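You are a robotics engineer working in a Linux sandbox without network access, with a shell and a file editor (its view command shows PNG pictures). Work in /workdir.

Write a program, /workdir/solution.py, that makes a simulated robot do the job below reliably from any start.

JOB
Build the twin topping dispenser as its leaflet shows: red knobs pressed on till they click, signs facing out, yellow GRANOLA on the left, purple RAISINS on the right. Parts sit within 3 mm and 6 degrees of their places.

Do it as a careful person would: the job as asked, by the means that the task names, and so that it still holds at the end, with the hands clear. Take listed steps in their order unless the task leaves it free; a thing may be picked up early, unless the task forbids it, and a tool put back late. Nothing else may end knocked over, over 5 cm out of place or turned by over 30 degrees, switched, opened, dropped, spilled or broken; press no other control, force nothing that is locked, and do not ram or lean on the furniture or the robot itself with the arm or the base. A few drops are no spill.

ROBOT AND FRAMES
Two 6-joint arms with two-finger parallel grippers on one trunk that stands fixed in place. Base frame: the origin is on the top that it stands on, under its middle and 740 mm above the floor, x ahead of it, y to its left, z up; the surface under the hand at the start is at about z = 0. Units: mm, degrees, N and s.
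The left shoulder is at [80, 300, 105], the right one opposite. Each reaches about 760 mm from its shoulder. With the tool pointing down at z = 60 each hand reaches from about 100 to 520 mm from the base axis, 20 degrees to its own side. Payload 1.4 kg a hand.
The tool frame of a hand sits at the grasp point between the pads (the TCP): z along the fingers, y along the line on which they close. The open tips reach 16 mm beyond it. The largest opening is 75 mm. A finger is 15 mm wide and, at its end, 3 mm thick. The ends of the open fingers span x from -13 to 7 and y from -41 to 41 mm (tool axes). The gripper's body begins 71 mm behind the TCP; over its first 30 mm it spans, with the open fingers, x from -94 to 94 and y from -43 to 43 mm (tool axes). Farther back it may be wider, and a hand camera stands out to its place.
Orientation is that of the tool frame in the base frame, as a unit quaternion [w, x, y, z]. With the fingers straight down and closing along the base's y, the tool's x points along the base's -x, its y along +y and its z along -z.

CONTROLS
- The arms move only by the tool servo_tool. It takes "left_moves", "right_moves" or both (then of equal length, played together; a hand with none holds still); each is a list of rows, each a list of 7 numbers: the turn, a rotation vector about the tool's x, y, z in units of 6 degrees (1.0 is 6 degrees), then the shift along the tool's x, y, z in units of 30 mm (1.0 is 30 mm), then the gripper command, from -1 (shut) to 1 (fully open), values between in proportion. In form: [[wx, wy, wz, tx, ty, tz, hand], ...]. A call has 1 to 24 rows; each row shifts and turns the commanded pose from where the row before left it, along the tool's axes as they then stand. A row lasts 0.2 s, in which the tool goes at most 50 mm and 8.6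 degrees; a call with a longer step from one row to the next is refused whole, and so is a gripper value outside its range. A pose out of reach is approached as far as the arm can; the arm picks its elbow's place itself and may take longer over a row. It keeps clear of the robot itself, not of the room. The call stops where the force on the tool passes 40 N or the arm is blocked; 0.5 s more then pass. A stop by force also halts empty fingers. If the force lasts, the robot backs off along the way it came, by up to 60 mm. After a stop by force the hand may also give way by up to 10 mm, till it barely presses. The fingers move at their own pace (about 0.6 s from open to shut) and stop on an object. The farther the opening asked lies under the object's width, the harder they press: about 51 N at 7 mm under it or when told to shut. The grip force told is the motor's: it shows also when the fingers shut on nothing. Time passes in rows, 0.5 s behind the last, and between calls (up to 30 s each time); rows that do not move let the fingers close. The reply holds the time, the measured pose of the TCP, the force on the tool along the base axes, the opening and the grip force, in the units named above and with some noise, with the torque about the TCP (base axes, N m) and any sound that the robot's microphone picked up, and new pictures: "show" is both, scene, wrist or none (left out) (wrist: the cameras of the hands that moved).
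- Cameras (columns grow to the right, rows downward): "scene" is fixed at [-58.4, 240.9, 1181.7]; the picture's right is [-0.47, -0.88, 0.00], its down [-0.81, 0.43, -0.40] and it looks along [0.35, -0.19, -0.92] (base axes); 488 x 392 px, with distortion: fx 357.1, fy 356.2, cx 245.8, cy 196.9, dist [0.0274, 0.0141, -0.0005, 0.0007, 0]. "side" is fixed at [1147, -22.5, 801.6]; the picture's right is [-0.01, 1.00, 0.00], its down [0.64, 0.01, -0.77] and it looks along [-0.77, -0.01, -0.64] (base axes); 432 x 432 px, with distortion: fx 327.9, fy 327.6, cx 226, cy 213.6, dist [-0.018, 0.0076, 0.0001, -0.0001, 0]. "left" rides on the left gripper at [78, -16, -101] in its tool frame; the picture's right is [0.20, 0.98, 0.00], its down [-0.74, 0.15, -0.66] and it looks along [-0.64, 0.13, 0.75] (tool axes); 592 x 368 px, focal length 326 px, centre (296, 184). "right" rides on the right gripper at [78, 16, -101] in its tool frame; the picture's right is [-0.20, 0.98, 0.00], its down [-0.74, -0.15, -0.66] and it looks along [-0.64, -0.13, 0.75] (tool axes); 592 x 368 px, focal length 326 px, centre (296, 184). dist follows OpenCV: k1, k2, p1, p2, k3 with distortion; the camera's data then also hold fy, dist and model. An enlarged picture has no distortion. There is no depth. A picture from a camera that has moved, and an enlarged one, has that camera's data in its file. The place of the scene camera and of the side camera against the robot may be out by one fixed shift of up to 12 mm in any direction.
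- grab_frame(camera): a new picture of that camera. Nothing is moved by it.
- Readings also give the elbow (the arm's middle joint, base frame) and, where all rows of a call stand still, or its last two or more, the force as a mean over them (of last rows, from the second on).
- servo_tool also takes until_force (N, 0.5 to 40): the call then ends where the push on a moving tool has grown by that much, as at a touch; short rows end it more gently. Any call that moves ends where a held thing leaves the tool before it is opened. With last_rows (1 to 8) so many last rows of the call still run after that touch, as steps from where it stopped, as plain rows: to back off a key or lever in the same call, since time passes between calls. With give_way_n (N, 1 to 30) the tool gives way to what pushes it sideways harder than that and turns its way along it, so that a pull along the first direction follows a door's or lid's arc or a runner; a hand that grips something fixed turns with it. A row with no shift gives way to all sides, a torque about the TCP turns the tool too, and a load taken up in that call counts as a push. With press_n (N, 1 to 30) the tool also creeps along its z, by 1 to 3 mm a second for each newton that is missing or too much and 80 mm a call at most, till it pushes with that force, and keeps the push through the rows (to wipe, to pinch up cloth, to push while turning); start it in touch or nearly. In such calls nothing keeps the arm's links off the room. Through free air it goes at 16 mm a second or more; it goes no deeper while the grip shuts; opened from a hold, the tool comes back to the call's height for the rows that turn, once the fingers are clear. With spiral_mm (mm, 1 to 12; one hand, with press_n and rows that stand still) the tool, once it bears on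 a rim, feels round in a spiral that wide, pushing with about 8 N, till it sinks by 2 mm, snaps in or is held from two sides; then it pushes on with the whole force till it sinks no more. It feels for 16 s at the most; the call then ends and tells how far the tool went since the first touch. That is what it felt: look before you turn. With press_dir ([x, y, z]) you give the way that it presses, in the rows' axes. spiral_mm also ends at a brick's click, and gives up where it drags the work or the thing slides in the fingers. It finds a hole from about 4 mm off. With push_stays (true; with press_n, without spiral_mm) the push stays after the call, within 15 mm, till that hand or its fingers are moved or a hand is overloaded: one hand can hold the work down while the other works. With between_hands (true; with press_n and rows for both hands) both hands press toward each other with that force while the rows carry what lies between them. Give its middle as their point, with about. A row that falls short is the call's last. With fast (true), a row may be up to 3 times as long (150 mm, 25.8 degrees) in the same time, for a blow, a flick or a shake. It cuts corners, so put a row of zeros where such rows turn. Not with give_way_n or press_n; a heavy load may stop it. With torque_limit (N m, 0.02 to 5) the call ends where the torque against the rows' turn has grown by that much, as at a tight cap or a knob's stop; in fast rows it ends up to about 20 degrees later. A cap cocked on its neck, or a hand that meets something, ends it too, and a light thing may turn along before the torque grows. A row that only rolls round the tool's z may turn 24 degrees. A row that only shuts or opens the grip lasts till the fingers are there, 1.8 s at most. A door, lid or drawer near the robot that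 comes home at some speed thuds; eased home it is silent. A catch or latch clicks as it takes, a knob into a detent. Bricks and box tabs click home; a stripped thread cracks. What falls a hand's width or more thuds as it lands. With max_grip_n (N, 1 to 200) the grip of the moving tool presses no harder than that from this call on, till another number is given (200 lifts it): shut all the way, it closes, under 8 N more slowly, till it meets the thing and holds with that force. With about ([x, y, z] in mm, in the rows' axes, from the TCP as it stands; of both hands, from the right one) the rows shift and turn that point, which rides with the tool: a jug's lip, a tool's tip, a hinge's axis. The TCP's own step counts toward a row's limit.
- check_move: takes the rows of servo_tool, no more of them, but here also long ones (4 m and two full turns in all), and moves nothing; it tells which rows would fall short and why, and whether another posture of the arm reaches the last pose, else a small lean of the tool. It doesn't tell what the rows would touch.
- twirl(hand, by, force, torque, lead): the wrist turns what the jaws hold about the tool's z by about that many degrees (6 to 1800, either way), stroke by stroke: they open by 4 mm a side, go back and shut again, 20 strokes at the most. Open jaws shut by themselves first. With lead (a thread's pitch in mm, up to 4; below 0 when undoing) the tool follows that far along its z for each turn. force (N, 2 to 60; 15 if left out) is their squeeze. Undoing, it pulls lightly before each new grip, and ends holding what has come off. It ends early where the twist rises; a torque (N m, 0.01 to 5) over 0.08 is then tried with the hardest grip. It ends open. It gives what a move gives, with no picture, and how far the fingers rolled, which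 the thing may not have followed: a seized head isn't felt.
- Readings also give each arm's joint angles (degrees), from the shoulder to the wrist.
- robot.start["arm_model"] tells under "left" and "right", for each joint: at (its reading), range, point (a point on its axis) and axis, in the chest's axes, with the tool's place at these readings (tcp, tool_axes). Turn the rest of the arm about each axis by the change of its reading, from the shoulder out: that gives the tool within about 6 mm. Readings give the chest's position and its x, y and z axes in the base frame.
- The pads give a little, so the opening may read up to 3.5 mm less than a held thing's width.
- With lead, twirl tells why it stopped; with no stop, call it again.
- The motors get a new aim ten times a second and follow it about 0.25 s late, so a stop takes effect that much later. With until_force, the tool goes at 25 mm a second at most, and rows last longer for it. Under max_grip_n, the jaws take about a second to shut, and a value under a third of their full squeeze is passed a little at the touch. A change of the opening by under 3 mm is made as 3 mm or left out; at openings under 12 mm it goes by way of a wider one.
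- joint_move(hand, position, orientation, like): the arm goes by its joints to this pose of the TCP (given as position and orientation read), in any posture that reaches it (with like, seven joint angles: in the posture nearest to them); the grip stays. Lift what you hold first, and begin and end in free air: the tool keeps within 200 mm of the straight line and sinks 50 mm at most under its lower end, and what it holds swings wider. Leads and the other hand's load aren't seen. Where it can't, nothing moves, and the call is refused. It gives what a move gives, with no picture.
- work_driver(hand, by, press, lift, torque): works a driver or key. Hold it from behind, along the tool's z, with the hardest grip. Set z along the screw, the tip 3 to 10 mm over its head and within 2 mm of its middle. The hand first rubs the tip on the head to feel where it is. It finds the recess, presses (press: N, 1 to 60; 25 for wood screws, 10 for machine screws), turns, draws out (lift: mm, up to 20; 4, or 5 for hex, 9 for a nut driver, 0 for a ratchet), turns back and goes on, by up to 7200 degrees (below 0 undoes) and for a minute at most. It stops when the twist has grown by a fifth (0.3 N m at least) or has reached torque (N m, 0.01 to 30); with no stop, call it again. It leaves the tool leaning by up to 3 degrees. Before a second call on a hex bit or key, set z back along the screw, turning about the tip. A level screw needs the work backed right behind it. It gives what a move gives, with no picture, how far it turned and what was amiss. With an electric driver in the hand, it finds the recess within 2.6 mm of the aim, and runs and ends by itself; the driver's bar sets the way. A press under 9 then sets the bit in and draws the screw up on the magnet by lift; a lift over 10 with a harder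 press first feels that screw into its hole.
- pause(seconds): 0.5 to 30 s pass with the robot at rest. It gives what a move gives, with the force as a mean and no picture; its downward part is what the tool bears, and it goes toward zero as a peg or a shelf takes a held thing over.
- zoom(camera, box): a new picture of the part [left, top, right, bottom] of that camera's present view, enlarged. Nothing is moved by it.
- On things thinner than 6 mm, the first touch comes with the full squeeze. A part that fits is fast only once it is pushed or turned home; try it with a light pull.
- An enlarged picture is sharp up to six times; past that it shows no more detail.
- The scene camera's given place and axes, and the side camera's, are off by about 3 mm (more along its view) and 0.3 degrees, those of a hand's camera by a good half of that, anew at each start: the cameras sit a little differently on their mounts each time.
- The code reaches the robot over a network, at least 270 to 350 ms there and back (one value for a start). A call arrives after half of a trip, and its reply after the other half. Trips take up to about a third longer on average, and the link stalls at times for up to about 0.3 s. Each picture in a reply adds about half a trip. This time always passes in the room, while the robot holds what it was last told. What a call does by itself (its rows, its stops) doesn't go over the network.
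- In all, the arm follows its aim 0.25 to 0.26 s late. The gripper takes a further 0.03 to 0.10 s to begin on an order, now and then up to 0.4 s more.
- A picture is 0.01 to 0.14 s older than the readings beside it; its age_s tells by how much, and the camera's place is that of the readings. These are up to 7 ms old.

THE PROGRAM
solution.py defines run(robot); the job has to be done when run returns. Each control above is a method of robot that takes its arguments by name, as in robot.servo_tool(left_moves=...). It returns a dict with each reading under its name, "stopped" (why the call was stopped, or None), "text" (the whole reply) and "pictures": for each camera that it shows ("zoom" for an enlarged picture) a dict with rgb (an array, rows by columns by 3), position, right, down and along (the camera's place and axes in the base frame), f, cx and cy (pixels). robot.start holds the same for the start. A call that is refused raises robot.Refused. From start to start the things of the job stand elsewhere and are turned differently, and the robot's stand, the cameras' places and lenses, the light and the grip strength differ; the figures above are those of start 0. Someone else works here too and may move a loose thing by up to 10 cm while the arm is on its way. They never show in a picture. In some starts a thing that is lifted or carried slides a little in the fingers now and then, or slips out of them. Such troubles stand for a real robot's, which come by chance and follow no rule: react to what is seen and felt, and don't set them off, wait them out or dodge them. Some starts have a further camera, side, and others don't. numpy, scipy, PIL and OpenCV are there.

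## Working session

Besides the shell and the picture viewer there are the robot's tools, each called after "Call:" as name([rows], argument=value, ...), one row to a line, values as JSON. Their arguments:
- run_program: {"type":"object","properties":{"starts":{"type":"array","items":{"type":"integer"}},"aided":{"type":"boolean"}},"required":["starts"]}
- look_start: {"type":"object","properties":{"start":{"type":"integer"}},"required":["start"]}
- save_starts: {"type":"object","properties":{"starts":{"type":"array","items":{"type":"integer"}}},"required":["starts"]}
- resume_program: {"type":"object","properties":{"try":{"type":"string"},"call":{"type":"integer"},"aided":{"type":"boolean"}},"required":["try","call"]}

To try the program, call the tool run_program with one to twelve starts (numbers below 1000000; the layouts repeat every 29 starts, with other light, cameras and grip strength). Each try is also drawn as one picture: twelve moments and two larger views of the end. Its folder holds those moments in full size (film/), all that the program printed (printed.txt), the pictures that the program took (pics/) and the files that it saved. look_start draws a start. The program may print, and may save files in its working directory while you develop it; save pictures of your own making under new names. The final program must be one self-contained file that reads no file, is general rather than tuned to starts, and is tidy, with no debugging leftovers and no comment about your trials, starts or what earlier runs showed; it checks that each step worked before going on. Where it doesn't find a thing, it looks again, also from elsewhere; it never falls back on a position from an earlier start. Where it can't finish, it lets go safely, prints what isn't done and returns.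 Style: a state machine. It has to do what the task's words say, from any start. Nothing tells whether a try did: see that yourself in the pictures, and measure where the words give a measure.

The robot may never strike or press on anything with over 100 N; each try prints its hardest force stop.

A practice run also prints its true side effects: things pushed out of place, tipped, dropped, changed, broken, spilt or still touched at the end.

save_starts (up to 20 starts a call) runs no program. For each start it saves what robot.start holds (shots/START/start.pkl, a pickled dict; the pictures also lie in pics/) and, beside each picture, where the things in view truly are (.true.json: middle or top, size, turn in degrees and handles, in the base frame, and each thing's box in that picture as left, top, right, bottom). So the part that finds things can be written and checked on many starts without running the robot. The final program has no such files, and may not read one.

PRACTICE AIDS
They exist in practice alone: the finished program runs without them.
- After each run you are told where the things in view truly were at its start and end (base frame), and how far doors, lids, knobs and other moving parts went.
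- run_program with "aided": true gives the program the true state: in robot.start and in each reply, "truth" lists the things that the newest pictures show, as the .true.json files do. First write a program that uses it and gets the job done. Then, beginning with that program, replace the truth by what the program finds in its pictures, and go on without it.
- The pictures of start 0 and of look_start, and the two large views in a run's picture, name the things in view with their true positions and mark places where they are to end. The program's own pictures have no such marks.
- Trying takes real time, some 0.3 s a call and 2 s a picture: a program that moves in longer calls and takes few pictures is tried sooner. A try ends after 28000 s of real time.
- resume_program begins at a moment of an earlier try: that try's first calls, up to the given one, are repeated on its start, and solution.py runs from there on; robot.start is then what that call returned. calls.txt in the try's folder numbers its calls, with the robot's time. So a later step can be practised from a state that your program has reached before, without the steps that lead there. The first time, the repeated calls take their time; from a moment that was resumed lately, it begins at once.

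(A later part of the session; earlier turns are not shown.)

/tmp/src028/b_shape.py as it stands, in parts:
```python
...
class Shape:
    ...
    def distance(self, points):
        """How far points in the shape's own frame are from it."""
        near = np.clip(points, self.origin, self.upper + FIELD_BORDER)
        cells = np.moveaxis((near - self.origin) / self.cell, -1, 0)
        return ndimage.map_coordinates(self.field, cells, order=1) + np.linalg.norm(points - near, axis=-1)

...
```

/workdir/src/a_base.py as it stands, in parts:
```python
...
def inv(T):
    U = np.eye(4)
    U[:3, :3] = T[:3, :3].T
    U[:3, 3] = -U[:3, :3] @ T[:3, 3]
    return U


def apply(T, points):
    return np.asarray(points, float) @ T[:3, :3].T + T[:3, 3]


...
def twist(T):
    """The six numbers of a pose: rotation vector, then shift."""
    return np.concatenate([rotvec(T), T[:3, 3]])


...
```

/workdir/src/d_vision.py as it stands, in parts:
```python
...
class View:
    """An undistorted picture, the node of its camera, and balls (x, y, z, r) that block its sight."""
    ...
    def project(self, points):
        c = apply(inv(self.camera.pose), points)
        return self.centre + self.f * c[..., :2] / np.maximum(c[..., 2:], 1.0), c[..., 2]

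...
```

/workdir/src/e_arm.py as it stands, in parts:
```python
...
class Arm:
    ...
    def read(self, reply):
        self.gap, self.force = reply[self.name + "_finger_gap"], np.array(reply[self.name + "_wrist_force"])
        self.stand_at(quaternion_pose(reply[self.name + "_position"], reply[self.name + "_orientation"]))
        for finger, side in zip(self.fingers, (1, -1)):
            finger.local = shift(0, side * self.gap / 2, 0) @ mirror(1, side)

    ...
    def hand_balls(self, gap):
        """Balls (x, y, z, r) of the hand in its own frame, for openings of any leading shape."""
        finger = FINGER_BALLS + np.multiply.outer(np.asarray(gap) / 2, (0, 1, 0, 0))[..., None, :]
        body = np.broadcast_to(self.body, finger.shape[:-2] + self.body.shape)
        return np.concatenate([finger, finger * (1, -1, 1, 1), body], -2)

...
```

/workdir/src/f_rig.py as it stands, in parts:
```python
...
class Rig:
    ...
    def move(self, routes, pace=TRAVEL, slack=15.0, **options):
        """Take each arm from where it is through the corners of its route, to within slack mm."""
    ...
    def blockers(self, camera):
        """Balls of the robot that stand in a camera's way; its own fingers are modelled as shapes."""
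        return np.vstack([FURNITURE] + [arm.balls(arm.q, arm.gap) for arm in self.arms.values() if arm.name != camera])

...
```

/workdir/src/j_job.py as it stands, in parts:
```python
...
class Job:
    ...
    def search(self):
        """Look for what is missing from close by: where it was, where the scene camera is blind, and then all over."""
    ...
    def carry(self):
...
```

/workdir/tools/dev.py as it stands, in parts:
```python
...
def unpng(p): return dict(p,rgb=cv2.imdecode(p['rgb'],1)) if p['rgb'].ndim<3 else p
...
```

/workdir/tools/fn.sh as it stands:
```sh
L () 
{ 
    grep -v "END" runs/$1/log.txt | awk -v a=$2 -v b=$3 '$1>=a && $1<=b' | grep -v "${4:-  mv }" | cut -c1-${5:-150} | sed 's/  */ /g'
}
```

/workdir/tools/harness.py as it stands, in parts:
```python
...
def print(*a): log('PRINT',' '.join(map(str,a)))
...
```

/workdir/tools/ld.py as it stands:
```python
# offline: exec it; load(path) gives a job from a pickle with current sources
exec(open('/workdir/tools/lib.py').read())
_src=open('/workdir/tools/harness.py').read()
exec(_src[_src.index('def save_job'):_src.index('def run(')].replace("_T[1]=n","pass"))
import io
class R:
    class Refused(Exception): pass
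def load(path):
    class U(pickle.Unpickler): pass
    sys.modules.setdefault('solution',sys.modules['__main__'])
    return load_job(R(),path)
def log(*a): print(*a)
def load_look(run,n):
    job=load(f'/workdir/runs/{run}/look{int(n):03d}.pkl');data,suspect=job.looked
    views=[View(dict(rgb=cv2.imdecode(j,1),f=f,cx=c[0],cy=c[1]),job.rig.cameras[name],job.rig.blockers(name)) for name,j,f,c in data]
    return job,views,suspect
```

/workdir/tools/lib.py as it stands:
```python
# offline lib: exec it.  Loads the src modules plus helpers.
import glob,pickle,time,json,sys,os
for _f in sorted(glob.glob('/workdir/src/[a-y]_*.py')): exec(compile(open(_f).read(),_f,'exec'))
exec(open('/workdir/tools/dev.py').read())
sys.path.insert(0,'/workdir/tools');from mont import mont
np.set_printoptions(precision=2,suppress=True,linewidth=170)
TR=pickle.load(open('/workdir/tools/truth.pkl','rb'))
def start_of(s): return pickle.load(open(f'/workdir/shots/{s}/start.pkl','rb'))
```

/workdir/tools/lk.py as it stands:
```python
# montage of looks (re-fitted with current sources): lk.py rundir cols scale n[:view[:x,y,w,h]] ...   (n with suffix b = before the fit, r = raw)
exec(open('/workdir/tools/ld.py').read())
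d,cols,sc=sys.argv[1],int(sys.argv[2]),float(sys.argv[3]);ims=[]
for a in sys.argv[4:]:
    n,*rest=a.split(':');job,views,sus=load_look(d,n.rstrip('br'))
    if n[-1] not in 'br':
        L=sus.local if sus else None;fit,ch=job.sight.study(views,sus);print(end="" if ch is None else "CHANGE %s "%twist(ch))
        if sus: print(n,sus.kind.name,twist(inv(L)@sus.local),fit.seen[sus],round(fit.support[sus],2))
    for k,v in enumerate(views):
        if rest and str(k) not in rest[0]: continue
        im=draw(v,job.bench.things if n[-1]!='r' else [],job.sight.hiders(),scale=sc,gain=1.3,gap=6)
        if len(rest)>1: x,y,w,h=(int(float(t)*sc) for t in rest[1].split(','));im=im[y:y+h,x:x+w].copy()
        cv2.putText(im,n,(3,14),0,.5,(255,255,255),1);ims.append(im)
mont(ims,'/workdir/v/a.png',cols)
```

View /workdir/v/a.png

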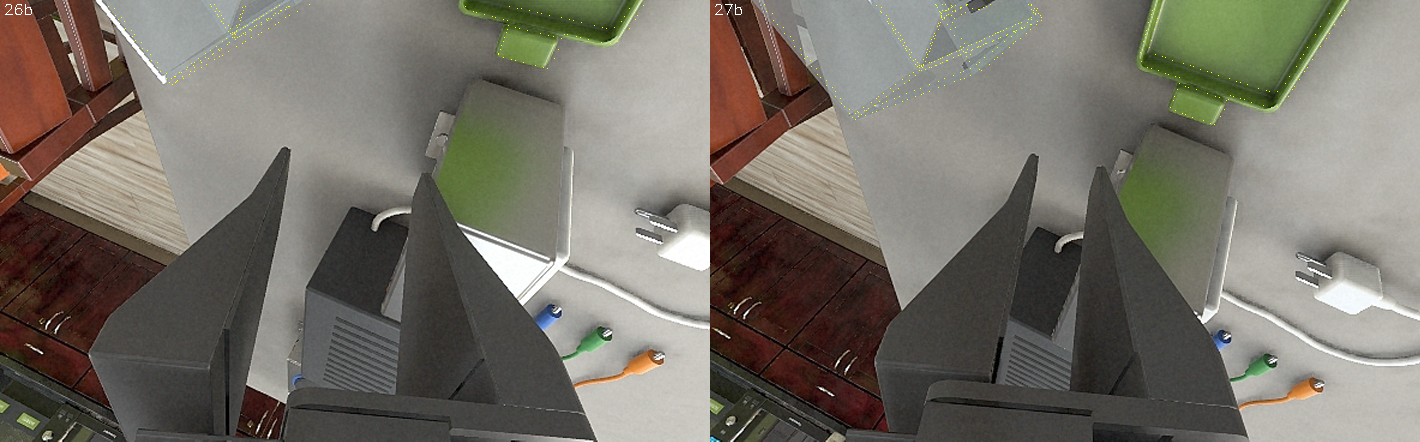

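```bash
cd /workdir; cat > /tmp/c.py <<'E'
exec(open('/workdir/tools/ld.py').read())
def main():
    import glob
    ims=[]
    for run in sys.argv[1:]:
        d='runs/'+run;p=pickle.load(open(d+'/pano.pkl','rb'))
        js=sorted(glob.glob(d+'/job[0-9]*.pkl'),key=lambda s:int(re.search(r'job(\d+)',s)[1]))
        job=load(js[0]);pic=unpng(p['pic']) if 'unpng' in globals() else p['pic']
        v=View(pic,job.rig.cameras['scene'],job.rig.blockers('scene'))
        c=job.bench.chart
        g=np.dstack([np.moveaxis(np.indices((450,900)),0,-1)*2.+(-100,-900),np.zeros((450,900))])
        im=cv2.remap(v.rgb,np.float32(v.project(g)[0]),None,cv2.INTER_LINEAR)
        ij=((g[...,:2]-c.LOW)/c.CELL).astype(int);cell=c.cells[ij[...,0],ij[...,1]]
        im=im.astype(float);im[cell==2]=im[cell==2]*.75+(60,0,0);im[cell==0]=im[cell==0]*.75+(0,0,60)
        ims.append(np.uint8(im[::-1,::-1,::-1]))
    cv2.imwrite('v/a.png',np.vstack([np.hstack((ims+[ims[0]*0])[i:i+2]) for i in range(0,len(ims),2)]))
main()
E
grep -n "def png\|def unpng" -A4 tools/dev.py tools/lib.py | head -20; python /tmp/c.py 031_start46 031_start41 031_start38 031_start33
```

```text
tools/dev.py:14:def unpng(p): return dict(p,rgb=cv2.imdecode(p['rgb'],1)) if p['rgb'].ndim<3 else p
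tools/dev.py:15:def png(p): return dict(p,rgb=cv2.imencode('.png',p['rgb'])[1])
tools/dev.py-16-def draw(view,things,hiders=None,scale=1,gain=1.,gap=5):
tools/dev.py-17-    im=(255*(view.rgb[...,::-1]/255.)**(1/gain)).astype(np.uint8)
tools/dev.py-18-    im=cv2.resize(im,None,fx=scale,fy=scale,interpolation=cv2.INTER_CUBIC if scale>=1 else cv2.INTER_AREA)
tools/dev.py-19-    for t in things:
```

View /workdir/v/a.png

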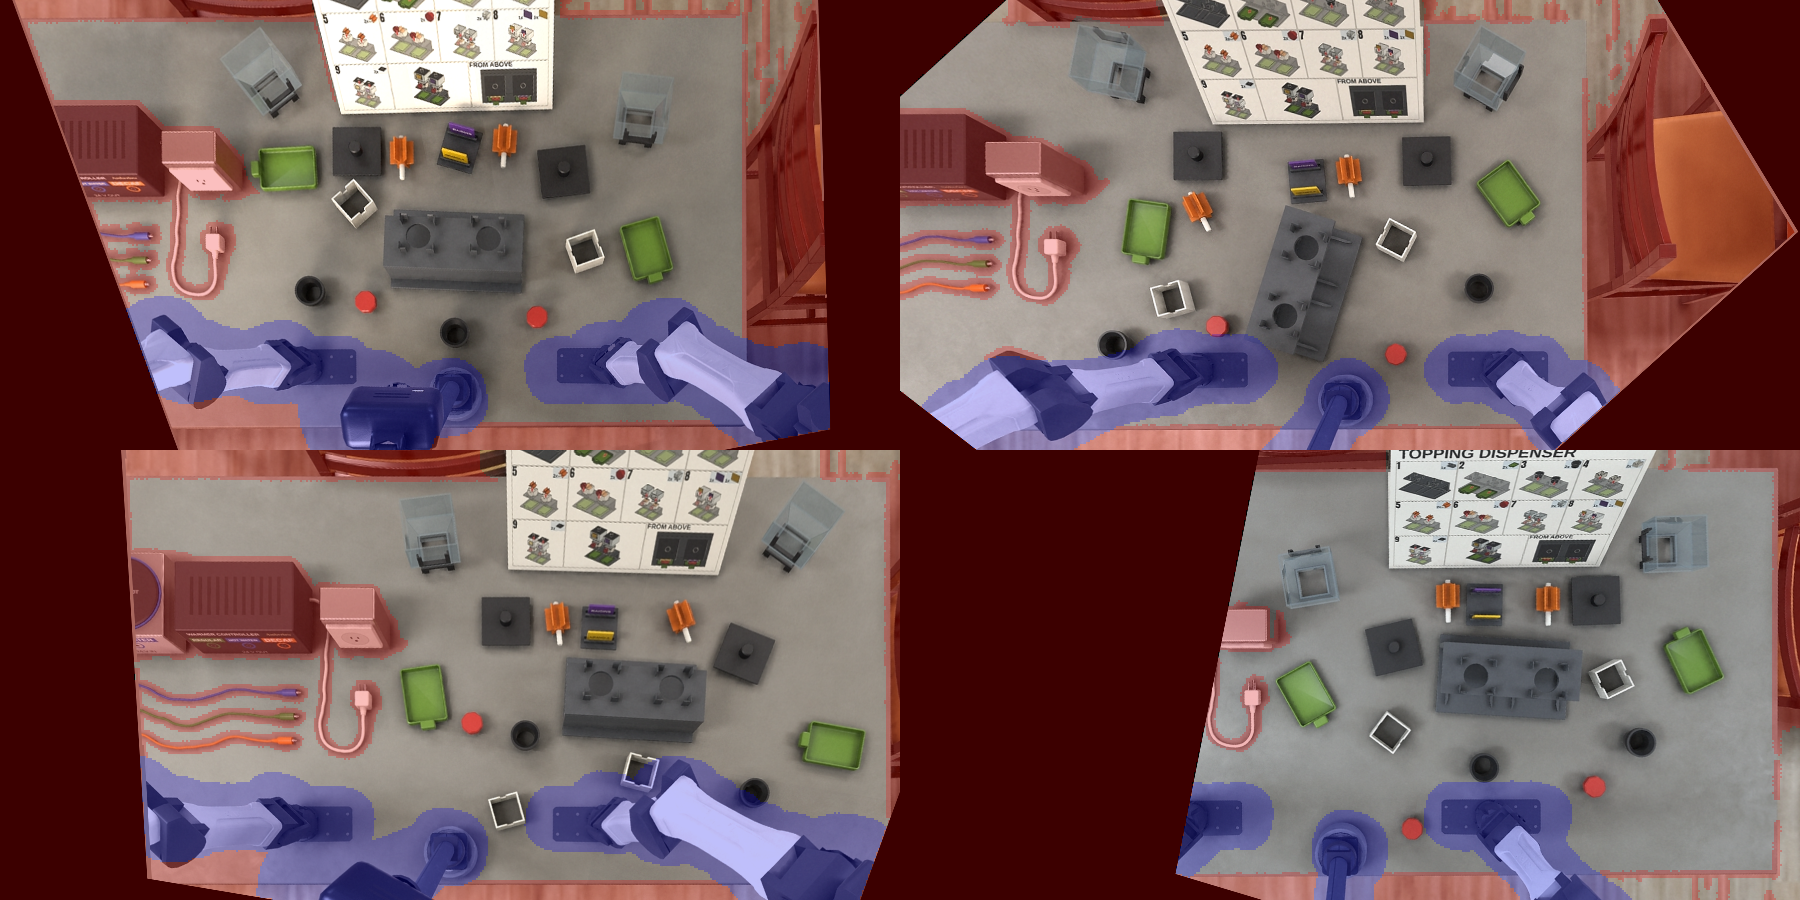

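```bash
cd /workdir; . tools/fn.sh; L 031_start33 1320 1480 | cut -c1-140 | head -70
```

```text
1325.9 c851 look170 ri 0.1s d [-0.0 0.0 0.1 0.1 0.1 -0.0] *24/0.73 sta 199/0.52
1329.7 c853 look171 ri 0.1s d [ 0.0 -0.0 -0.1 0.0 0.3 -0.0] *37/0.64 sta 121/0.43
1329.7 c853 == grasp raisins right st 1 relay cost 11.6 w 4 [ 0.0 0.0 20.0] [0.0 0.0 0.0] cpu 197
1338.3 c859 == carry raisins right st 1 relay cost 11.6 w 4 [ 0.0 0.0 20.0] [0.0 0.0 0.0] cpu 197
1338.3 c860 look172 ri 0.1s d [ 0.1 -0.3 0.4 -0.9 -0.1 -0.3] *19/0.75 sta 123/0.32
1345.3 c864 look173 ri 0.1s d [-0.3 -0.2 -0.2 0.1 -0.1 -0.0] *19/0.82 sta 134/0.65
1348.4 c865 == set_down raisins right st 1 relay cost 10.5 w 4 [ 0.0 0.0 20.0] [0.0 0.0 0.0] cpu 198
1350.4 c868 look174 ri 0.1s d [-0.1 -0.0 0.0 0.1 -0.0 -0.0] *19/0.84 sta 58/0.58
1356.3 c873 look175 ri 0.1s d [-0.0 0.0 0.1 -0.4 0.2 -0.0] *38/0.84 sta 64/0.58
1356.3 c873 == choose cpu 198
1356.3 c875 == approach raisins right st 1 cost 2.3 w 50 [ 0.0 -11.0 42.0] [ 0.0 0.2 20.0] cpu 198
1356.3 c876 look176 ri 0.1s d [ 0.0 0.0 -0.0 0.1 -0.0 -0.0] *38/0.81 sta 64/0.57
1365.8 c879 look177 ri 0.1s d [ 0.0 0.0 -0.1 0.2 0.3 -0.0] *62/0.70 
1365.8 c879 == grasp raisins right st 1 cost 2.3 w 50 [ 0.0 -11.0 42.0] [ 0.0 0.2 20.0] cpu 198
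1374.9 c885 == carry raisins right st 1 cost 2.3 w 50 [ 0.0 -11.0 42.0] [ 0.0 0.2 20.0] cpu 198
1374.9 c886 look178 ri 0.1s d [ 0.1 0.2 -0.2 -0.1 1.0 -0.1] *59/0.75 
1381.8 c890 look179 ri 0.1s d [-0.7 -0.1 -0.2 0.0 0.1 0.0] *59/0.77 
1385.3 c891 == line_up raisins right st 1 cost 2.0 w 50 [ 0.0 -11.0 42.0] [ 0.0 0.2 20.0] cpu 199
1386.5 c895 look180 ri+le+si 0.3s d [ 0.3 -0.3 -1.8 0.1 0.3 -0.0] *120/0.53 
1386.5 c895 miss [ 0.0 -11.0 42.0] 1.83 [ 0.3 -0.5 -1.2 -2.0 -1.4 0.1]
1386.5 c895 == line_up raisins right st 1 cost 2.0 w 50 [ 0.0 -11.0 42.0] [ 0.0 0.2 20.0] cpu 199
1391.7 c901 look181 ri+le+si 0.3s d [-0.2 0.0 -0.3 -0.0 -0.1 0.0] *119/0.52 
1391.7 c901 miss [ 0.0 0.2 28.5] 1.04 [-0.0 -0.3 -0.7 1.0 -0.8 0.9]
1394.4 c905 look182 ri+le+si 0.3s d [ 0.0 0.0 -0.0 -0.0 0.2 -0.0] *119/0.51 
1394.4 c905 miss [ 0.0 0.2 28.5] 0.24 [ 0.0 0.1 -0.3 -0.1 0.2 -0.6]
1394.4 c905 == insert raisins right st 1 cost 2.0 w 50 [ 0.0 -11.0 42.0] [ 0.0 0.2 20.0] cpu 200
1398.8 c910 look183 ri+le+si 0.7s d [ 0.0 -0.1 0.2 0.2 0.9 -0.1] *2744/0.40 sta 61/0.55
1398.8 c910 == withdraw raisins right st 1 cost 2.0 w 50 [ 0.0 -11.0 42.0] [ 0.0 0.2 20.0] cpu 201
1402.1 c914 look184 ri+le+sc 0.6s d [-0.1 0.0 0.0 -0.1 -0.1 0.1] *2679/0.37 sta 195/0.52 hop 1035/0.36
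1402.1 c914 == line_up raisins right st 1 cost 2.0 w 50 [ 0.0 -11.0 42.0] [ 0.0 0.2 20.0] cpu 201
1407.1 c920 look185 ri+le+si 0.3s d [-0.0 0.1 0.2 -0.0 -0.0 0.0] *118/0.52 
1407.1 c920 miss [ 0.0 0.2 28.5] 0.47 [ 0.4 -0.1 0.2 -0.8 -0.3 1.1]
1407.1 c920 == insert raisins right st 1 cost 2.0 w 50 [ 0.0 -11.0 42.0] [ 0.0 0.2 20.0] cpu 202
1411.4 c925 look186 ri+le+sc 0.6s d [ 0.0 -0.0 -0.1 0.1 0.1 -0.0] *2651/0.38 sta 197/0.53
1411.4 c925 == withdraw raisins right st 1 cost 2.0 w 50 [ 0.0 -11.0 42.0] [ 0.0 0.2 20.0] cpu 202
1414.7 c929 look187 ri+le+sc 0.6s d [-0.1 -0.0 -0.4 -0.1 -0.6 0.1] *2688/0.39 sta 201/0.54
1414.7 c929 == line_up raisins right st 1 cost 2.0 w 50 [ 0.0 -11.0 42.0] [ 0.0 0.2 20.0] cpu 203
1419.6 c935 look188 ri+le+si 0.3s d [ 0.1 0.0 -0.3 0.0 -0.1 0.0] *119/0.54 
1419.6 c935 miss [ 1.1 0.8 28.5] 1.48 [-0.4 0.4 -0.1 -1.2 -1.6 -0.7]
1422.3 c939 look189 ri+le+si 0.3s d [-0.1 -0.0 0.3 0.0 0.0 0.0] *118/0.52 
1422.3 c939 miss [ 1.1 0.8 28.5] 0.59 [-0.1 -0.0 0.3 0.4 0.5 -0.3]
1422.3 c939 == insert raisins right st 1 cost 2.0 w 50 [ 0.0 -11.0 42.0] [ 0.0 0.2 20.0] cpu 204
1426.5 c944 look190 ri+le+sc 0.7s d [ 0.0 -0.0 0.1 -0.1 0.3 -0.0] *2648/0.39 sta 195/0.51
1426.5 c944 == withdraw raisins right st 1 cost 2.0 w 50 [ 0.0 -11.0 42.0] [ 0.0 0.2 20.0] cpu 204
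1429.9 c948 look191 ri+le+sc 0.7s d [-0.1 0.0 -0.3 -0.0 -0.2 0.0] *2721/0.38 sta 198/0.52
1429.9 c948 == line_up raisins right st 1 cost 2.0 w 50 [ 0.0 -11.0 42.0] [ 0.0 0.2 20.0] cpu 205
1434.9 c954 look192 ri+le+si 0.3s d [-0.0 0.1 0.1 -0.0 -0.1 0.0] *119/0.53 
1434.9 c954 miss [-1.1 -0.4 28.5] 0.61 [ 0.0 0.0 0.0 0.0 -0.6 0.2]
1438.5 c959 look193 ri+le+si 0.3s d [-0.3 0.0 -0.0 -0.0 -0.2 0.0] *119/0.53 
1438.5 c959 miss [-1.1 -0.4 28.5] 0.50 [-0.5 0.2 -0.3 0.8 -0.1 0.3]
1438.5 c959 == insert raisins right st 1 cost 2.0 w 50 [ 0.0 -11.0 42.0] [ 0.0 0.2 20.0] cpu 206
1442.8 c964 look194 ri+le+sc 0.7s d [ 0.1 -0.0 -0.0 0.1 0.2 -0.1] *2690/0.38 sta 196/0.52
1442.8 c964 == withdraw raisins right st 1 cost 2.0 w 50 [ 0.0 -11.0 42.0] [ 0.0 0.2 20.0] cpu 207
1446.0 c968 look195 ri+le+sc 0.6s d [-0.0 0.0 -0.0 -0.0 0.0 0.0] *2716/0.38 sta 196/0.54
1446.0 c968 == line_up raisins right st 1 cost 2.0 w 50 [ 0.0 -11.0 42.0] [ 0.0 0.2 20.0] cpu 207
1449.0 c972 CHANGE [ 1.4 -0.4 -2.4 0.1 1.4 -0.1]
1449.0 c972 look196 ri+le+si 0.3s d [-0.1 0.0 0.2 0.0 -0.6 0.1] *118/0.49 
1449.0 c972 miss [-1.1 1.3 28.5] 1.33 [ 1.2 -0.5 -2.7 0.9 0.1 -0.1]
1454.4 c978 look197 ri+le+si 0.3s d [-0.1 -0.1 0.0 0.0 -0.0 -0.0] *122/0.55 
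1454.4 c978 miss [-1.1 1.3 28.5] 0.79 [-0.5 0.4 -0.1 -0.9 -0.5 -3.0]
1458.1 c983 look198 ri+le+si 0.3s d [-0.1 -0.0 0.1 0.0 0.0 -0.0] *122/0.53 
1458.1 c983 miss [-1.1 1.3 28.5] 0.63 [-0.2 0.1 0.1 -0.7 -0.7 -0.0]
1458.1 c983 == insert raisins right st 1 cost 2.0 w 50 [ 0.0 -11.0 42.0] [ 0.0 0.2 20.0] cpu 209
1462.3 c988 look199 ri+le+sc 0.7s d [-0.0 -0.0 0.4 -0.2 1.1 -0.1] *2677/0.39 sta 196/0.46
1462.3 c988 == withdraw raisins right st 1 cost 2.0 w 50 [ 0.0 -11.0 42.0] [ 0.0 0.2 20.0] cpu 209
1465.7 c992 look200 ri+sc+le 0.7s d [ 0.0 0.0 0.1 -0.0 0.1 -0.0] *2732/0.38 sta 195/0.49
1465.7 c992 == line_up raisins right st 1 cost 2.0 w 50 [ 0.0 -11.0 42.0] [ 0.0 0.2 20.0] cpu 210
1471.2 c998 look201 ri+le+si 0.3s d [ 0.1 0.0 -0.0 -0.0 -0.0 0.0] *120/0.56 cov 31/0.33
1471.2 c998 miss [ 1.1 -0.9 28.5] 0.61 [ 0.1 -0.2 -0.0 0.0 -0.6 -1.1]
1476.0 c1004 look202 ri+le+sc 0.3s d [ 0.3 0.1 -0.1 -0.1 0.2 -0.0] *107/0.61 sta 154/0.52
```

```bash
cd /workdir; . tools/fn.sh; L 031_start33 1391 1412 xxx | grep " mv " | cut -c1-140; python tools/lk.py 031_start33 3 1.0 182b 183b 183r
```

```text
1391.7 c898 mv r n1 lag [ 0.3 0.2 0.5 0.4 1.1 -0.5] F [1.8 0.3 3.4] gap 48.6
1394.4 c902 mv r n1 lag [-0.0 -0.0 0.3 0.1 -0.0 0.6] F [ 1.2 0.0 -0.1] gap 48.6
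1397.8 c906 mv r n4 lag [ 0.2 0.6 0.0 -0.3 -0.1 -3.8] F [ 1.1 -0.1 2.0] gap 48.6
1398.8 c907 mv r n1 lag [ 0.3 1.0 -0.3 -2.4 0.1 -3.6] F [-1.4 -0.2 3.1] gap 48.6
1402.1 c911 mv r n3 lag [-0.0 -0.0 -0.4 0.2 -0.8 1.6] F [ 0.7 -0.4 -1.0] gap 48.6
1405.1 c915 mv r n1 lag [ 0.5 0.3 0.0 0.7 0.2 -1.6] F [ 0.3 1.3 -1.1] gap 48.6
1406.2 c916 mv r n1 lag [-0.2 -0.3 -0.1 0.4 -0.3 1.4] F [-0.1 2.9 -3.4] gap 48.6
1407.1 c917 mv r n1 lag [ 0.2 0.4 0.0 0.5 -0.6 -1.1] F [-0.1 -0.3 0.9] gap 48.6
1410.4 c921 mv r n4 lag [ 0.6 1.0 -0.2 -1.1 -0.3 -3.8] F [-0.8 -0.1 4.0] gap 48.6
1411.4 c922 mv r n1 lag [ 0.4 0.9 0.1 -0.5 0.5 -3.7] F [-1.2 -0.8 5.4] gap 48.6
```

View /workdir/v/a.png

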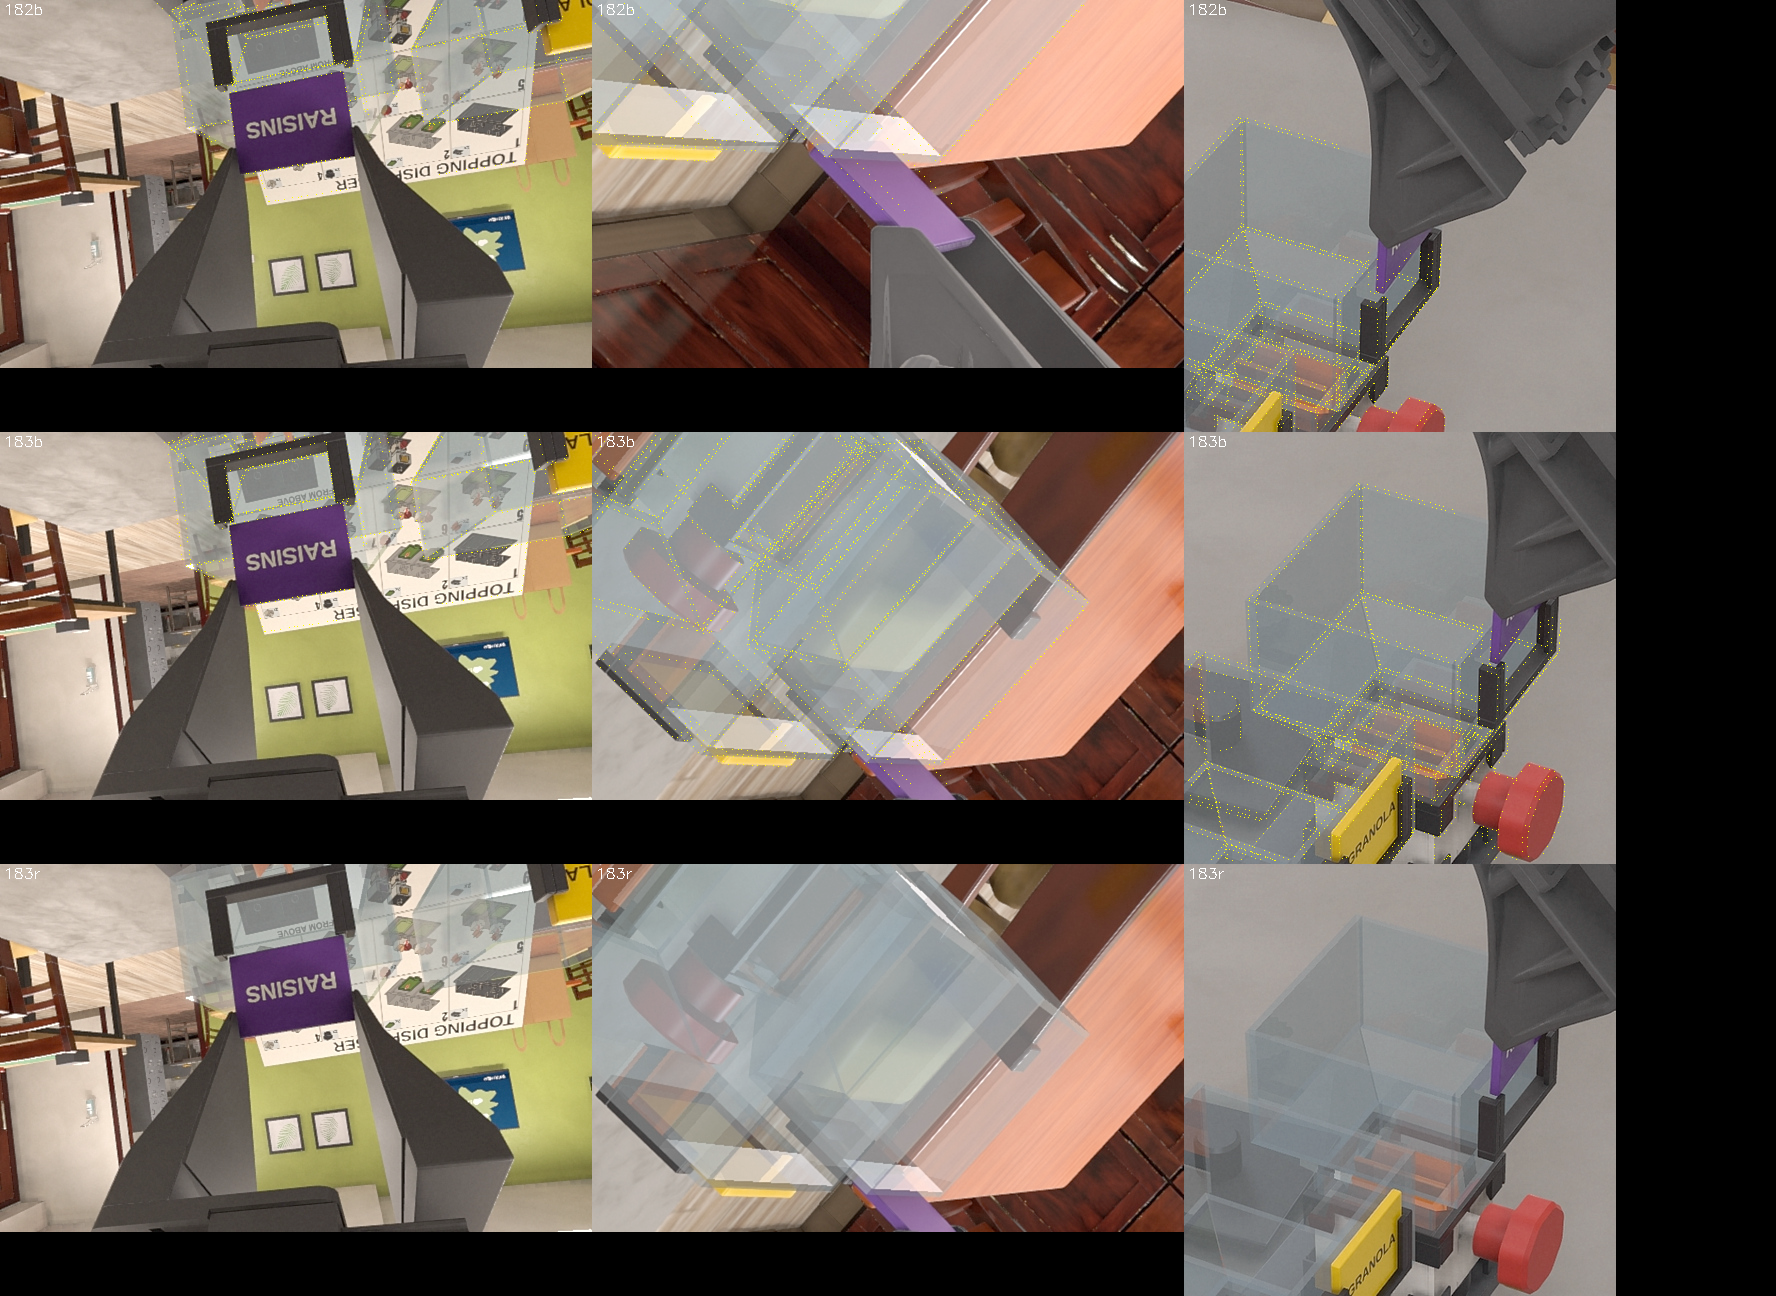

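```bash
cd /workdir; cat > /tmp/c2.py <<'E'
exec(open('/workdir/tools/ld.py').read())
def main():
    job,views,sus=load_look('031_start33',183)
    arm=job.move.arm;sign=job.move.thing;hop=sus
    H=inv(hop.pose)
    print('sign in hopper',twist(H@sign.pose).round(1))
    print('tool in hopper',(H@arm.hand.pose).round(2))
    b=carry(H@arm.hand.pose,arm.hand_balls(arm.gap));d=hop.shape.distance(b[:,:3])-b[:,3]
    for k in np.argsort(d)[:4]: print(b[k].round(1),d[k].round(1))
    for p in [(7,24.3,16),(-8,24.3,16),(-13,24.3,16),(-14,24.3,10)]: print(p,apply(H@arm.hand.pose,p).round(1))
    ims=[cv2.resize(views[2].rgb[120:300,260:400,::-1],None,fx=4,fy=4,interpolation=cv2.INTER_CUBIC),cv2.resize(views[0].rgb[10:190,200:380,::-1],None,fx=4,fy=4,interpolation=cv2.INTER_CUBIC)]
    job,views,sus=load_look('031_start33',182)
    ims.append(cv2.resize(views[1].rgb[110:290,190:410,::-1],None,fx=4,fy=4,interpolation=cv2.INTER_CUBIC))
    cv2.imwrite('v/a.png',np.hstack(ims))
main()
E
python /tmp/c2.py; grep "== approach granola\|== approach raisins\|== insert granola\|== insert raisins\|PRINT granola\|PRINT raisins" runs/03[01]*/log.txt | awk '{print $1,$2,$4,$5,$6,$7,$10,$11,$12,$13,$14,$15,$16,$17,$18,$19,$20,$21,$22,$23}' | sed 's/runs.//;s/.log.txt//' | grep -v approach | uniq -f2 -c | cut -c1-120
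```

```text
sign in hopper [  1.1  -0.3   0.4  -0.2 -47.5  91.8]
tool in hopper [[  0.04  -1.    -0.03   0.29]
 [ -0.69  -0.05   0.73 -59.09]
 [ -0.73  -0.    -0.69 130.57]
 [  0.     0.     0.     1.  ]]
[ 26.2 -51.  117.4   2. ] 9.9
[-26.3 -53.7 117.3   2. ] 10.7
[ 26.  -47.2 121.4   2. ] 13.4
[-26.5 -49.9 121.3   2. ] 13.4
(7, 24.3, 16) [-24.3 -53.5 114.4]
(-8, 24.3, 16) [-24.8 -43.2 125.3]
(-13, 24.3, 16) [-25.  -39.8 129. ]
(-14, 24.3, 10) [-24.8 -43.5 133.8]
      2 030_start0: 649.7 == insert granola left cost 3.6 w 4 [ 0.0 0.0 50.0] [ 0.0 0.0 21.0] cpu 52
      1 030_start0: 674.0 PRINT granola 0: [ 0.6 -1.1 1. 3.5]          
      1 030_start0: 697.1 == insert granola left cost 2.9 w 4 [ 0.0 0.0 50.0] [ 0.0 0.0 21.0] cpu 56
      1 030_start0: 712.1 PRINT granola 0: [ 0.1 -2.3 0.8 3.5]          
      1 030_start0: 740.4 == insert granola left cost 2.9 w 4 [ 0.0 0.0 50.0] [ 0.0 0.0 21.0] cpu 61
      1 030_start0: 752.3 PRINT granola 0: [-0.7 -3.6 -2.8 1.2]           
      1 030_start0: 798.7 == insert granola right cost 2.6 w 4 [ 0.0 0.0 50.0] [ 0.0 0.0 21.0] cpu 67
      1 030_start0: 812.7 PRINT granola 0: [0.2 0.4 1.6 3.5]           
      1 030_start0: 858.4 == insert granola left cost 2.7 w 4 [ 0.0 0.0 50.0] [ 0.0 0.0 21.0] cpu 70
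      1 030_start0: 875.9 PRINT granola 0: [ 0.5 -2.5 -3. 1.1]          
      1 030_start0: 924.4 == insert granola right cost 4.4 w 4 [ 0.0 0.0 50.0] [ 0.0 0.0 21.0] cpu 76
      1 030_start0: 934.3 PRINT granola 0: [ 0.3 -0.8 0.3 2.3]          
      1 030_start0:1031.2 c694 insert raisins right st 3.1 w 50 [ 0.0 0.0 50.0] [ 0.0 0.0 21.0] cpu 85 
      1 030_start12: 491.6 == insert raisins left cost 3.3 w 4 [ 0.0 0.0 50.0] [ 0.0 0.0 18.0] cpu 35
      1 030_start12: 504.7 == insert raisins left cost 3.3 w 4 [ 0.0 0.0 50.0] [ 0.0 0.0 18.0] cpu 36
      1 030_start12: 518.8 == insert raisins left cost 3.3 w 4 [ 0.0 0.0 50.0] [ 0.0 0.0 18.0] cpu 37
      1 030_start12: 529.1 == insert raisins left cost 3.3 w 4 [ 0.0 0.0 50.0] [ 0.0 0.0 18.0] cpu 38
      1 030_start12: 540.3 == insert raisins left cost 3.3 w 4 [ 0.0 0.0 50.0] [ 0.0 0.0 18.0] cpu 39
      1 030_start12: 569.7 == insert raisins left cost 3.3 w 4 [ 0.0 0.0 50.0] [ 0.0 0.0 18.0] cpu 41
      1 030_start12: 586.7 == insert raisins left cost 3.3 w 4 [ 0.0 0.0 50.0] [ 0.0 0.0 18.0] cpu 43
      1 030_start12: 611.5 == insert raisins left cost 3.3 w 4 [ 0.0 0.0 50.0] [ 0.0 0.0 18.0] cpu 45
      2 030_start12: 632.1 == insert raisins left cost 3.3 w 4 [ 0.0 0.0 50.0] [ 0.0 0.0 18.0] cpu 47
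      1 030_start12: 704.3 == insert raisins left cost 9.2 w 4 [ 0.0 0.0 50.0] [ 0.0 0.0 18.0] cpu 50
      2 030_start12: 725.4 == insert raisins left cost 9.2 w 4 [ 0.0 0.0 50.0] [ 0.0 0.0 18.0] cpu 52
      1 030_start12: 758.2 == insert raisins left cost 9.2 w 4 [ 0.0 0.0 50.0] [ 0.0 0.0 18.0] cpu 53
      1 030_start12: 769.2 == insert raisins left cost 9.2 w 4 [ 0.0 0.0 50.0] [ 0.0 0.0 18.0] cpu 54
      1 030_start12: 783.2 PRINT raisins 1: [-2.6 0.1 -0.2 2.4]           
      2 030_start12: 868.4 == insert granola left cost 3.5 w 50 [ 0.0 0.0 50.0] [ 0.0 0.0 21.0] cpu 61
      1 030_start12: 888.7 PRINT granola 0: [ 0.4 0.2 -0.1 2.5]          
      1 030_start12: 989.2 PRINT granola 0: [ 0.3 0.2 0.3 3.1]          
      1 030_start20: 594.6 == insert raisins right cost 2.9 w 4 [ 0.0 0.0 50.0] [ 0.0 0.0 21.0] cpu 47
      1 030_start20: 608.3 PRINT raisins 1: [-3.9 -1.6 -2. 3.2]           
      1 030_start20: 653.2 == insert raisins right cost 1.9 w 4 [ 0.0 0.0 50.0] [ 0.0 0.0 18.0] cpu 53
      1 030_start20: 669.8 PRINT raisins 1: [-0.2 0.9 -0.4 0. ]          
      1 030_start20: 801.5 == insert granola left cost 2.3 w 50 [ 0.0 0.0 50.0] [ 0.0 0.0 21.0] cpu 69
      1 030_start20: 815.9 == insert granola left cost 2.3 w 50 [ 0.0 0.0 50.0] [ 0.0 0.0 21.0] cpu 70
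      1 030_start20: 902.4 == insert granola left cost 8.6 w 50 [ 0.0 0.0 50.0] [ 0.0 0.0 15.0] cpu 76
      1 030_start20: 916.9 == insert granola left cost 8.6 w 50 [ 0.0 0.0 50.0] [ 0.0 0.0 15.0] cpu 77
      1 030_start20: 952.6 == insert granola left cost 8.6 w 50 [ 0.0 0.0 50.0] [ 0.0 0.0 15.0] cpu 80
      2 030_start20: 963.8 == insert granola left cost 8.6 w 50 [ 0.0 0.0 50.0] [ 0.0 0.0 15.0] cpu 81
      1 030_start20: 998.7 == insert granola left cost 8.6 w 50 [ 0.0 0.0 50.0] [ 0.0 0.0 15.0] cpu 83
      1 030_start20:1015.4 c743 insert granola left st 8.6 w 50 [ 0.0 0.0 50.0] [ 0.0 0.0 15.0] cpu 85 
      1 030_start20:1031.2 c761 insert granola left st 8.6 w 50 [ 0.0 0.0 50.0] [ 0.0 0.0 15.0] cpu 86 
      1 030_start20:1050.5 c783 insert granola left st 8.6 w 50 [ 0.0 0.0 50.0] [ 0.0 0.0 15.0] cpu 88 
      1 030_start20:1064.8 c799 insert granola left st 8.6 w 50 [ 0.0 0.0 50.0] [ 0.0 0.0 15.0] cpu 89 
      1 030_start7: 647.1 == insert granola left cost 2.5 w 4 [ 0.0 0.0 50.0] [ 0.0 0.0 21.0] cpu 61
      1 030_start7: 666.4 == insert granola left cost 2.5 w 4 [ 0.0 0.0 50.0] [ 0.0 0.0 21.0] cpu 64
      1 030_start7: 682.8 == insert granola left cost 2.5 w 4 [ 0.0 0.0 50.0] [ 0.0 0.0 21.0] cpu 65
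      1 030_start7: 698.5 PRINT granola 0: [ -0.6 -0.6 0.3 3.2]          
      1 030_start7: 741.8 == insert raisins left cost 2.6 w 4 [ 0.0 0.0 50.0] [ 0.0 0.0 21.0] cpu 69
      1 030_start7: 758.9 PRINT raisins 1: [0.4 1. 0.4 3.3]           
      1 030_start7: 806.2 == insert granola left cost 1.5 w 4 [ 0.0 0.0 50.0] [ 0.0 0.0 15.0] cpu 73
      1 030_start9: 883.1 == insert granola right cost 8.4 w 50 [ 0.0 0.0 50.0] [ 0.0 0.0 21.0] cpu 78
      1 030_start9: 896.9 PRINT granola 0: [-2.8 -0.7 -2. 4.9]           
      1 031_start33:1309.1 c837 insert granola right st 2.1 w 50 [ 0.0 -11.0 42.0] [ 0.0 0.2 20.0] cpu 194 
      1 031_start33:1319.0 c847 granola 0: [-0.3 -0.2 -1.0 0.0] TRUE [ 1.5 -1.9 0. ] yaw 1 tilt 0  
      1 031_start33:1394.4 c905 insert raisins right st 2.0 w 50 [ 0.0 -11.0 42.0] [ 0.0 0.2 20.0] cpu 200 
      1 031_start33:1407.1 c920 insert raisins right st 2.0 w 50 [ 0.0 -11.0 42.0] [ 0.0 0.2 20.0] cpu 202 
      1 031_start33:1422.3 c939 insert raisins right st 2.0 w 50 [ 0.0 -11.0 42.0] [ 0.0 0.2 20.0] cpu 204 
      1 031_start33:1438.5 c959 insert raisins right st 2.0 w 50 [ 0.0 -11.0 42.0] [ 0.0 0.2 20.0] cpu 206 
      1 031_start33:1458.1 c983 insert raisins right st 2.0 w 50 [ 0.0 -11.0 42.0] [ 0.0 0.2 20.0] cpu 209 
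      1 031_start33:1476.0 c1004 insert raisins right st 2.0 w 50 [ 0.0 -11.0 42.0] [ 0.0 0.2 20.0] cpu 211 
      1 031_start33:1493.0 c1025 insert raisins right st 2.0 w 50 [ 0.0 -11.0 42.0] [ 0.0 0.2 20.0] cpu 213 
      1 031_start33:1504.6 c1039 insert raisins right st 2.0 w 50 [ 0.0 -11.0 42.0] [ 0.0 0.2 20.0] cpu 215 
      1 031_start33:1521.0 c1059 insert raisins right st 2.0 w 50 [ 0.0 -11.0 42.0] [ 0.0 0.2 20.0] cpu 218 
      1 031_start33:1543.0 c1086 insert raisins right st 2.0 w 50 [ 0.0 -11.0 42.0] [ 0.0 0.2 20.0] cpu 220 
      1 031_start33:1594.6 c1123 insert raisins right st 8.4 w 50 [ 0.0 -11.0 42.0] [ 0.0 0.2 20.0] cpu 224 
      1 031_start33:1607.4 c1138 insert raisins right st 8.4 w 50 [ 0.0 -11.0 42.0] [ 0.0 0.2 20.0] cpu 225 
      1 031_start33:1619.9 c1153 insert raisins right st 8.4 w 50 [ 0.0 -11.0 42.0] [ 0.0 0.2 20.0] cpu 227 
      1 031_start33:1637.4 c1174 insert raisins right st 8.4 w 50 [ 0.0 -11.0 42.0] [ 0.0 0.2 20.0] cpu 230 
      1 031_start33:1662.0 c1205 insert raisins right st 8.4 w 50 [ 0.0 -11.0 42.0] [ 0.0 0.2 20.0] cpu 233 
      1 031_start33:1673.4 c1219 insert raisins right st 8.4 w 50 [ 0.0 -11.0 42.0] [ 0.0 0.2 20.0] cpu 235 
      1 031_start33:1686.0 c1234 insert raisins right st 8.4 w 50 [ 0.0 -11.0 42.0] [ 0.0 0.2 20.0] cpu 237 
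      1 031_start33:1698.6 c1249 insert raisins right st 8.4 w 50 [ 0.0 -11.0 42.0] [ 0.0 0.2 20.0] cpu 239 
      1 031_start33:1717.4 c1273 insert raisins right st 8.4 w 50 [ 0.0 -11.0 42.0] [ 0.0 0.2 20.0] cpu 241 
      1 031_start33:1737.4 c1298 insert raisins right st 8.4 w 50 [ 0.0 -11.0 42.0] [ 0.0 0.2 20.0] cpu 244 
      1 031_start46:1682.2 c1057 insert granola right st 3.9 w 50 [ 0.0 -11.0 42.0] [ 0.0 0.2 20.0] cpu 161 
      1 031_start46:1700.8 c1078 insert granola right st 3.9 w 50 [ 0.0 -11.0 42.0] [ 0.0 0.2 20.0] cpu 164 
      1 031_start46:1711.0 c1088 granola 0: [ 0.9 -1.0 -0.1 -0.2] TRUE [-1.3 -1.9 0. ] yaw 0 tilt 0  
      1 031_start46:1938.2 c1268 insert raisins left st 9.8 w 50 [ 0.0 -11.0 42.0] [ 0.0 0.2 20.0] cpu 179 
      1 031_start46:2006.8 c1347 insert raisins left st 9.8 w 50 [ 0.0 -11.0 42.0] [ 0.0 0.2 20.0] cpu 187 
      1 031_start49:1121.2 c737 insert raisins right st 3.3 w 4 [ 0.0 -11.0 42.0] [ 0.0 0.2 20.0] cpu 79 
      1 031_start49:1131.3 c747 raisins 1: [ 0.3 -0.5 0.1 0.0] TRUE [-0.8 -0.6 0. ] yaw -1 tilt 0  
      1 031_start49:1228.2 c808 insert granola left st 2.2 w 50 [ 0.0 -11.0 42.0] [ 0.0 0.2 20.0] cpu 86 
      1 031_start49:1237.8 c818 granola 0: [-0.8 0.1 -0.3 -0.0] TRUE [-1.8 0. 0. ] yaw -1 tilt 0   
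      1 031_start49:1334.4 c903 raisins 1: [-0.9 -0.4 -0.4 4.0] TRUE [-0.8 -0.6 0. ] yaw -1 tilt 0   
```

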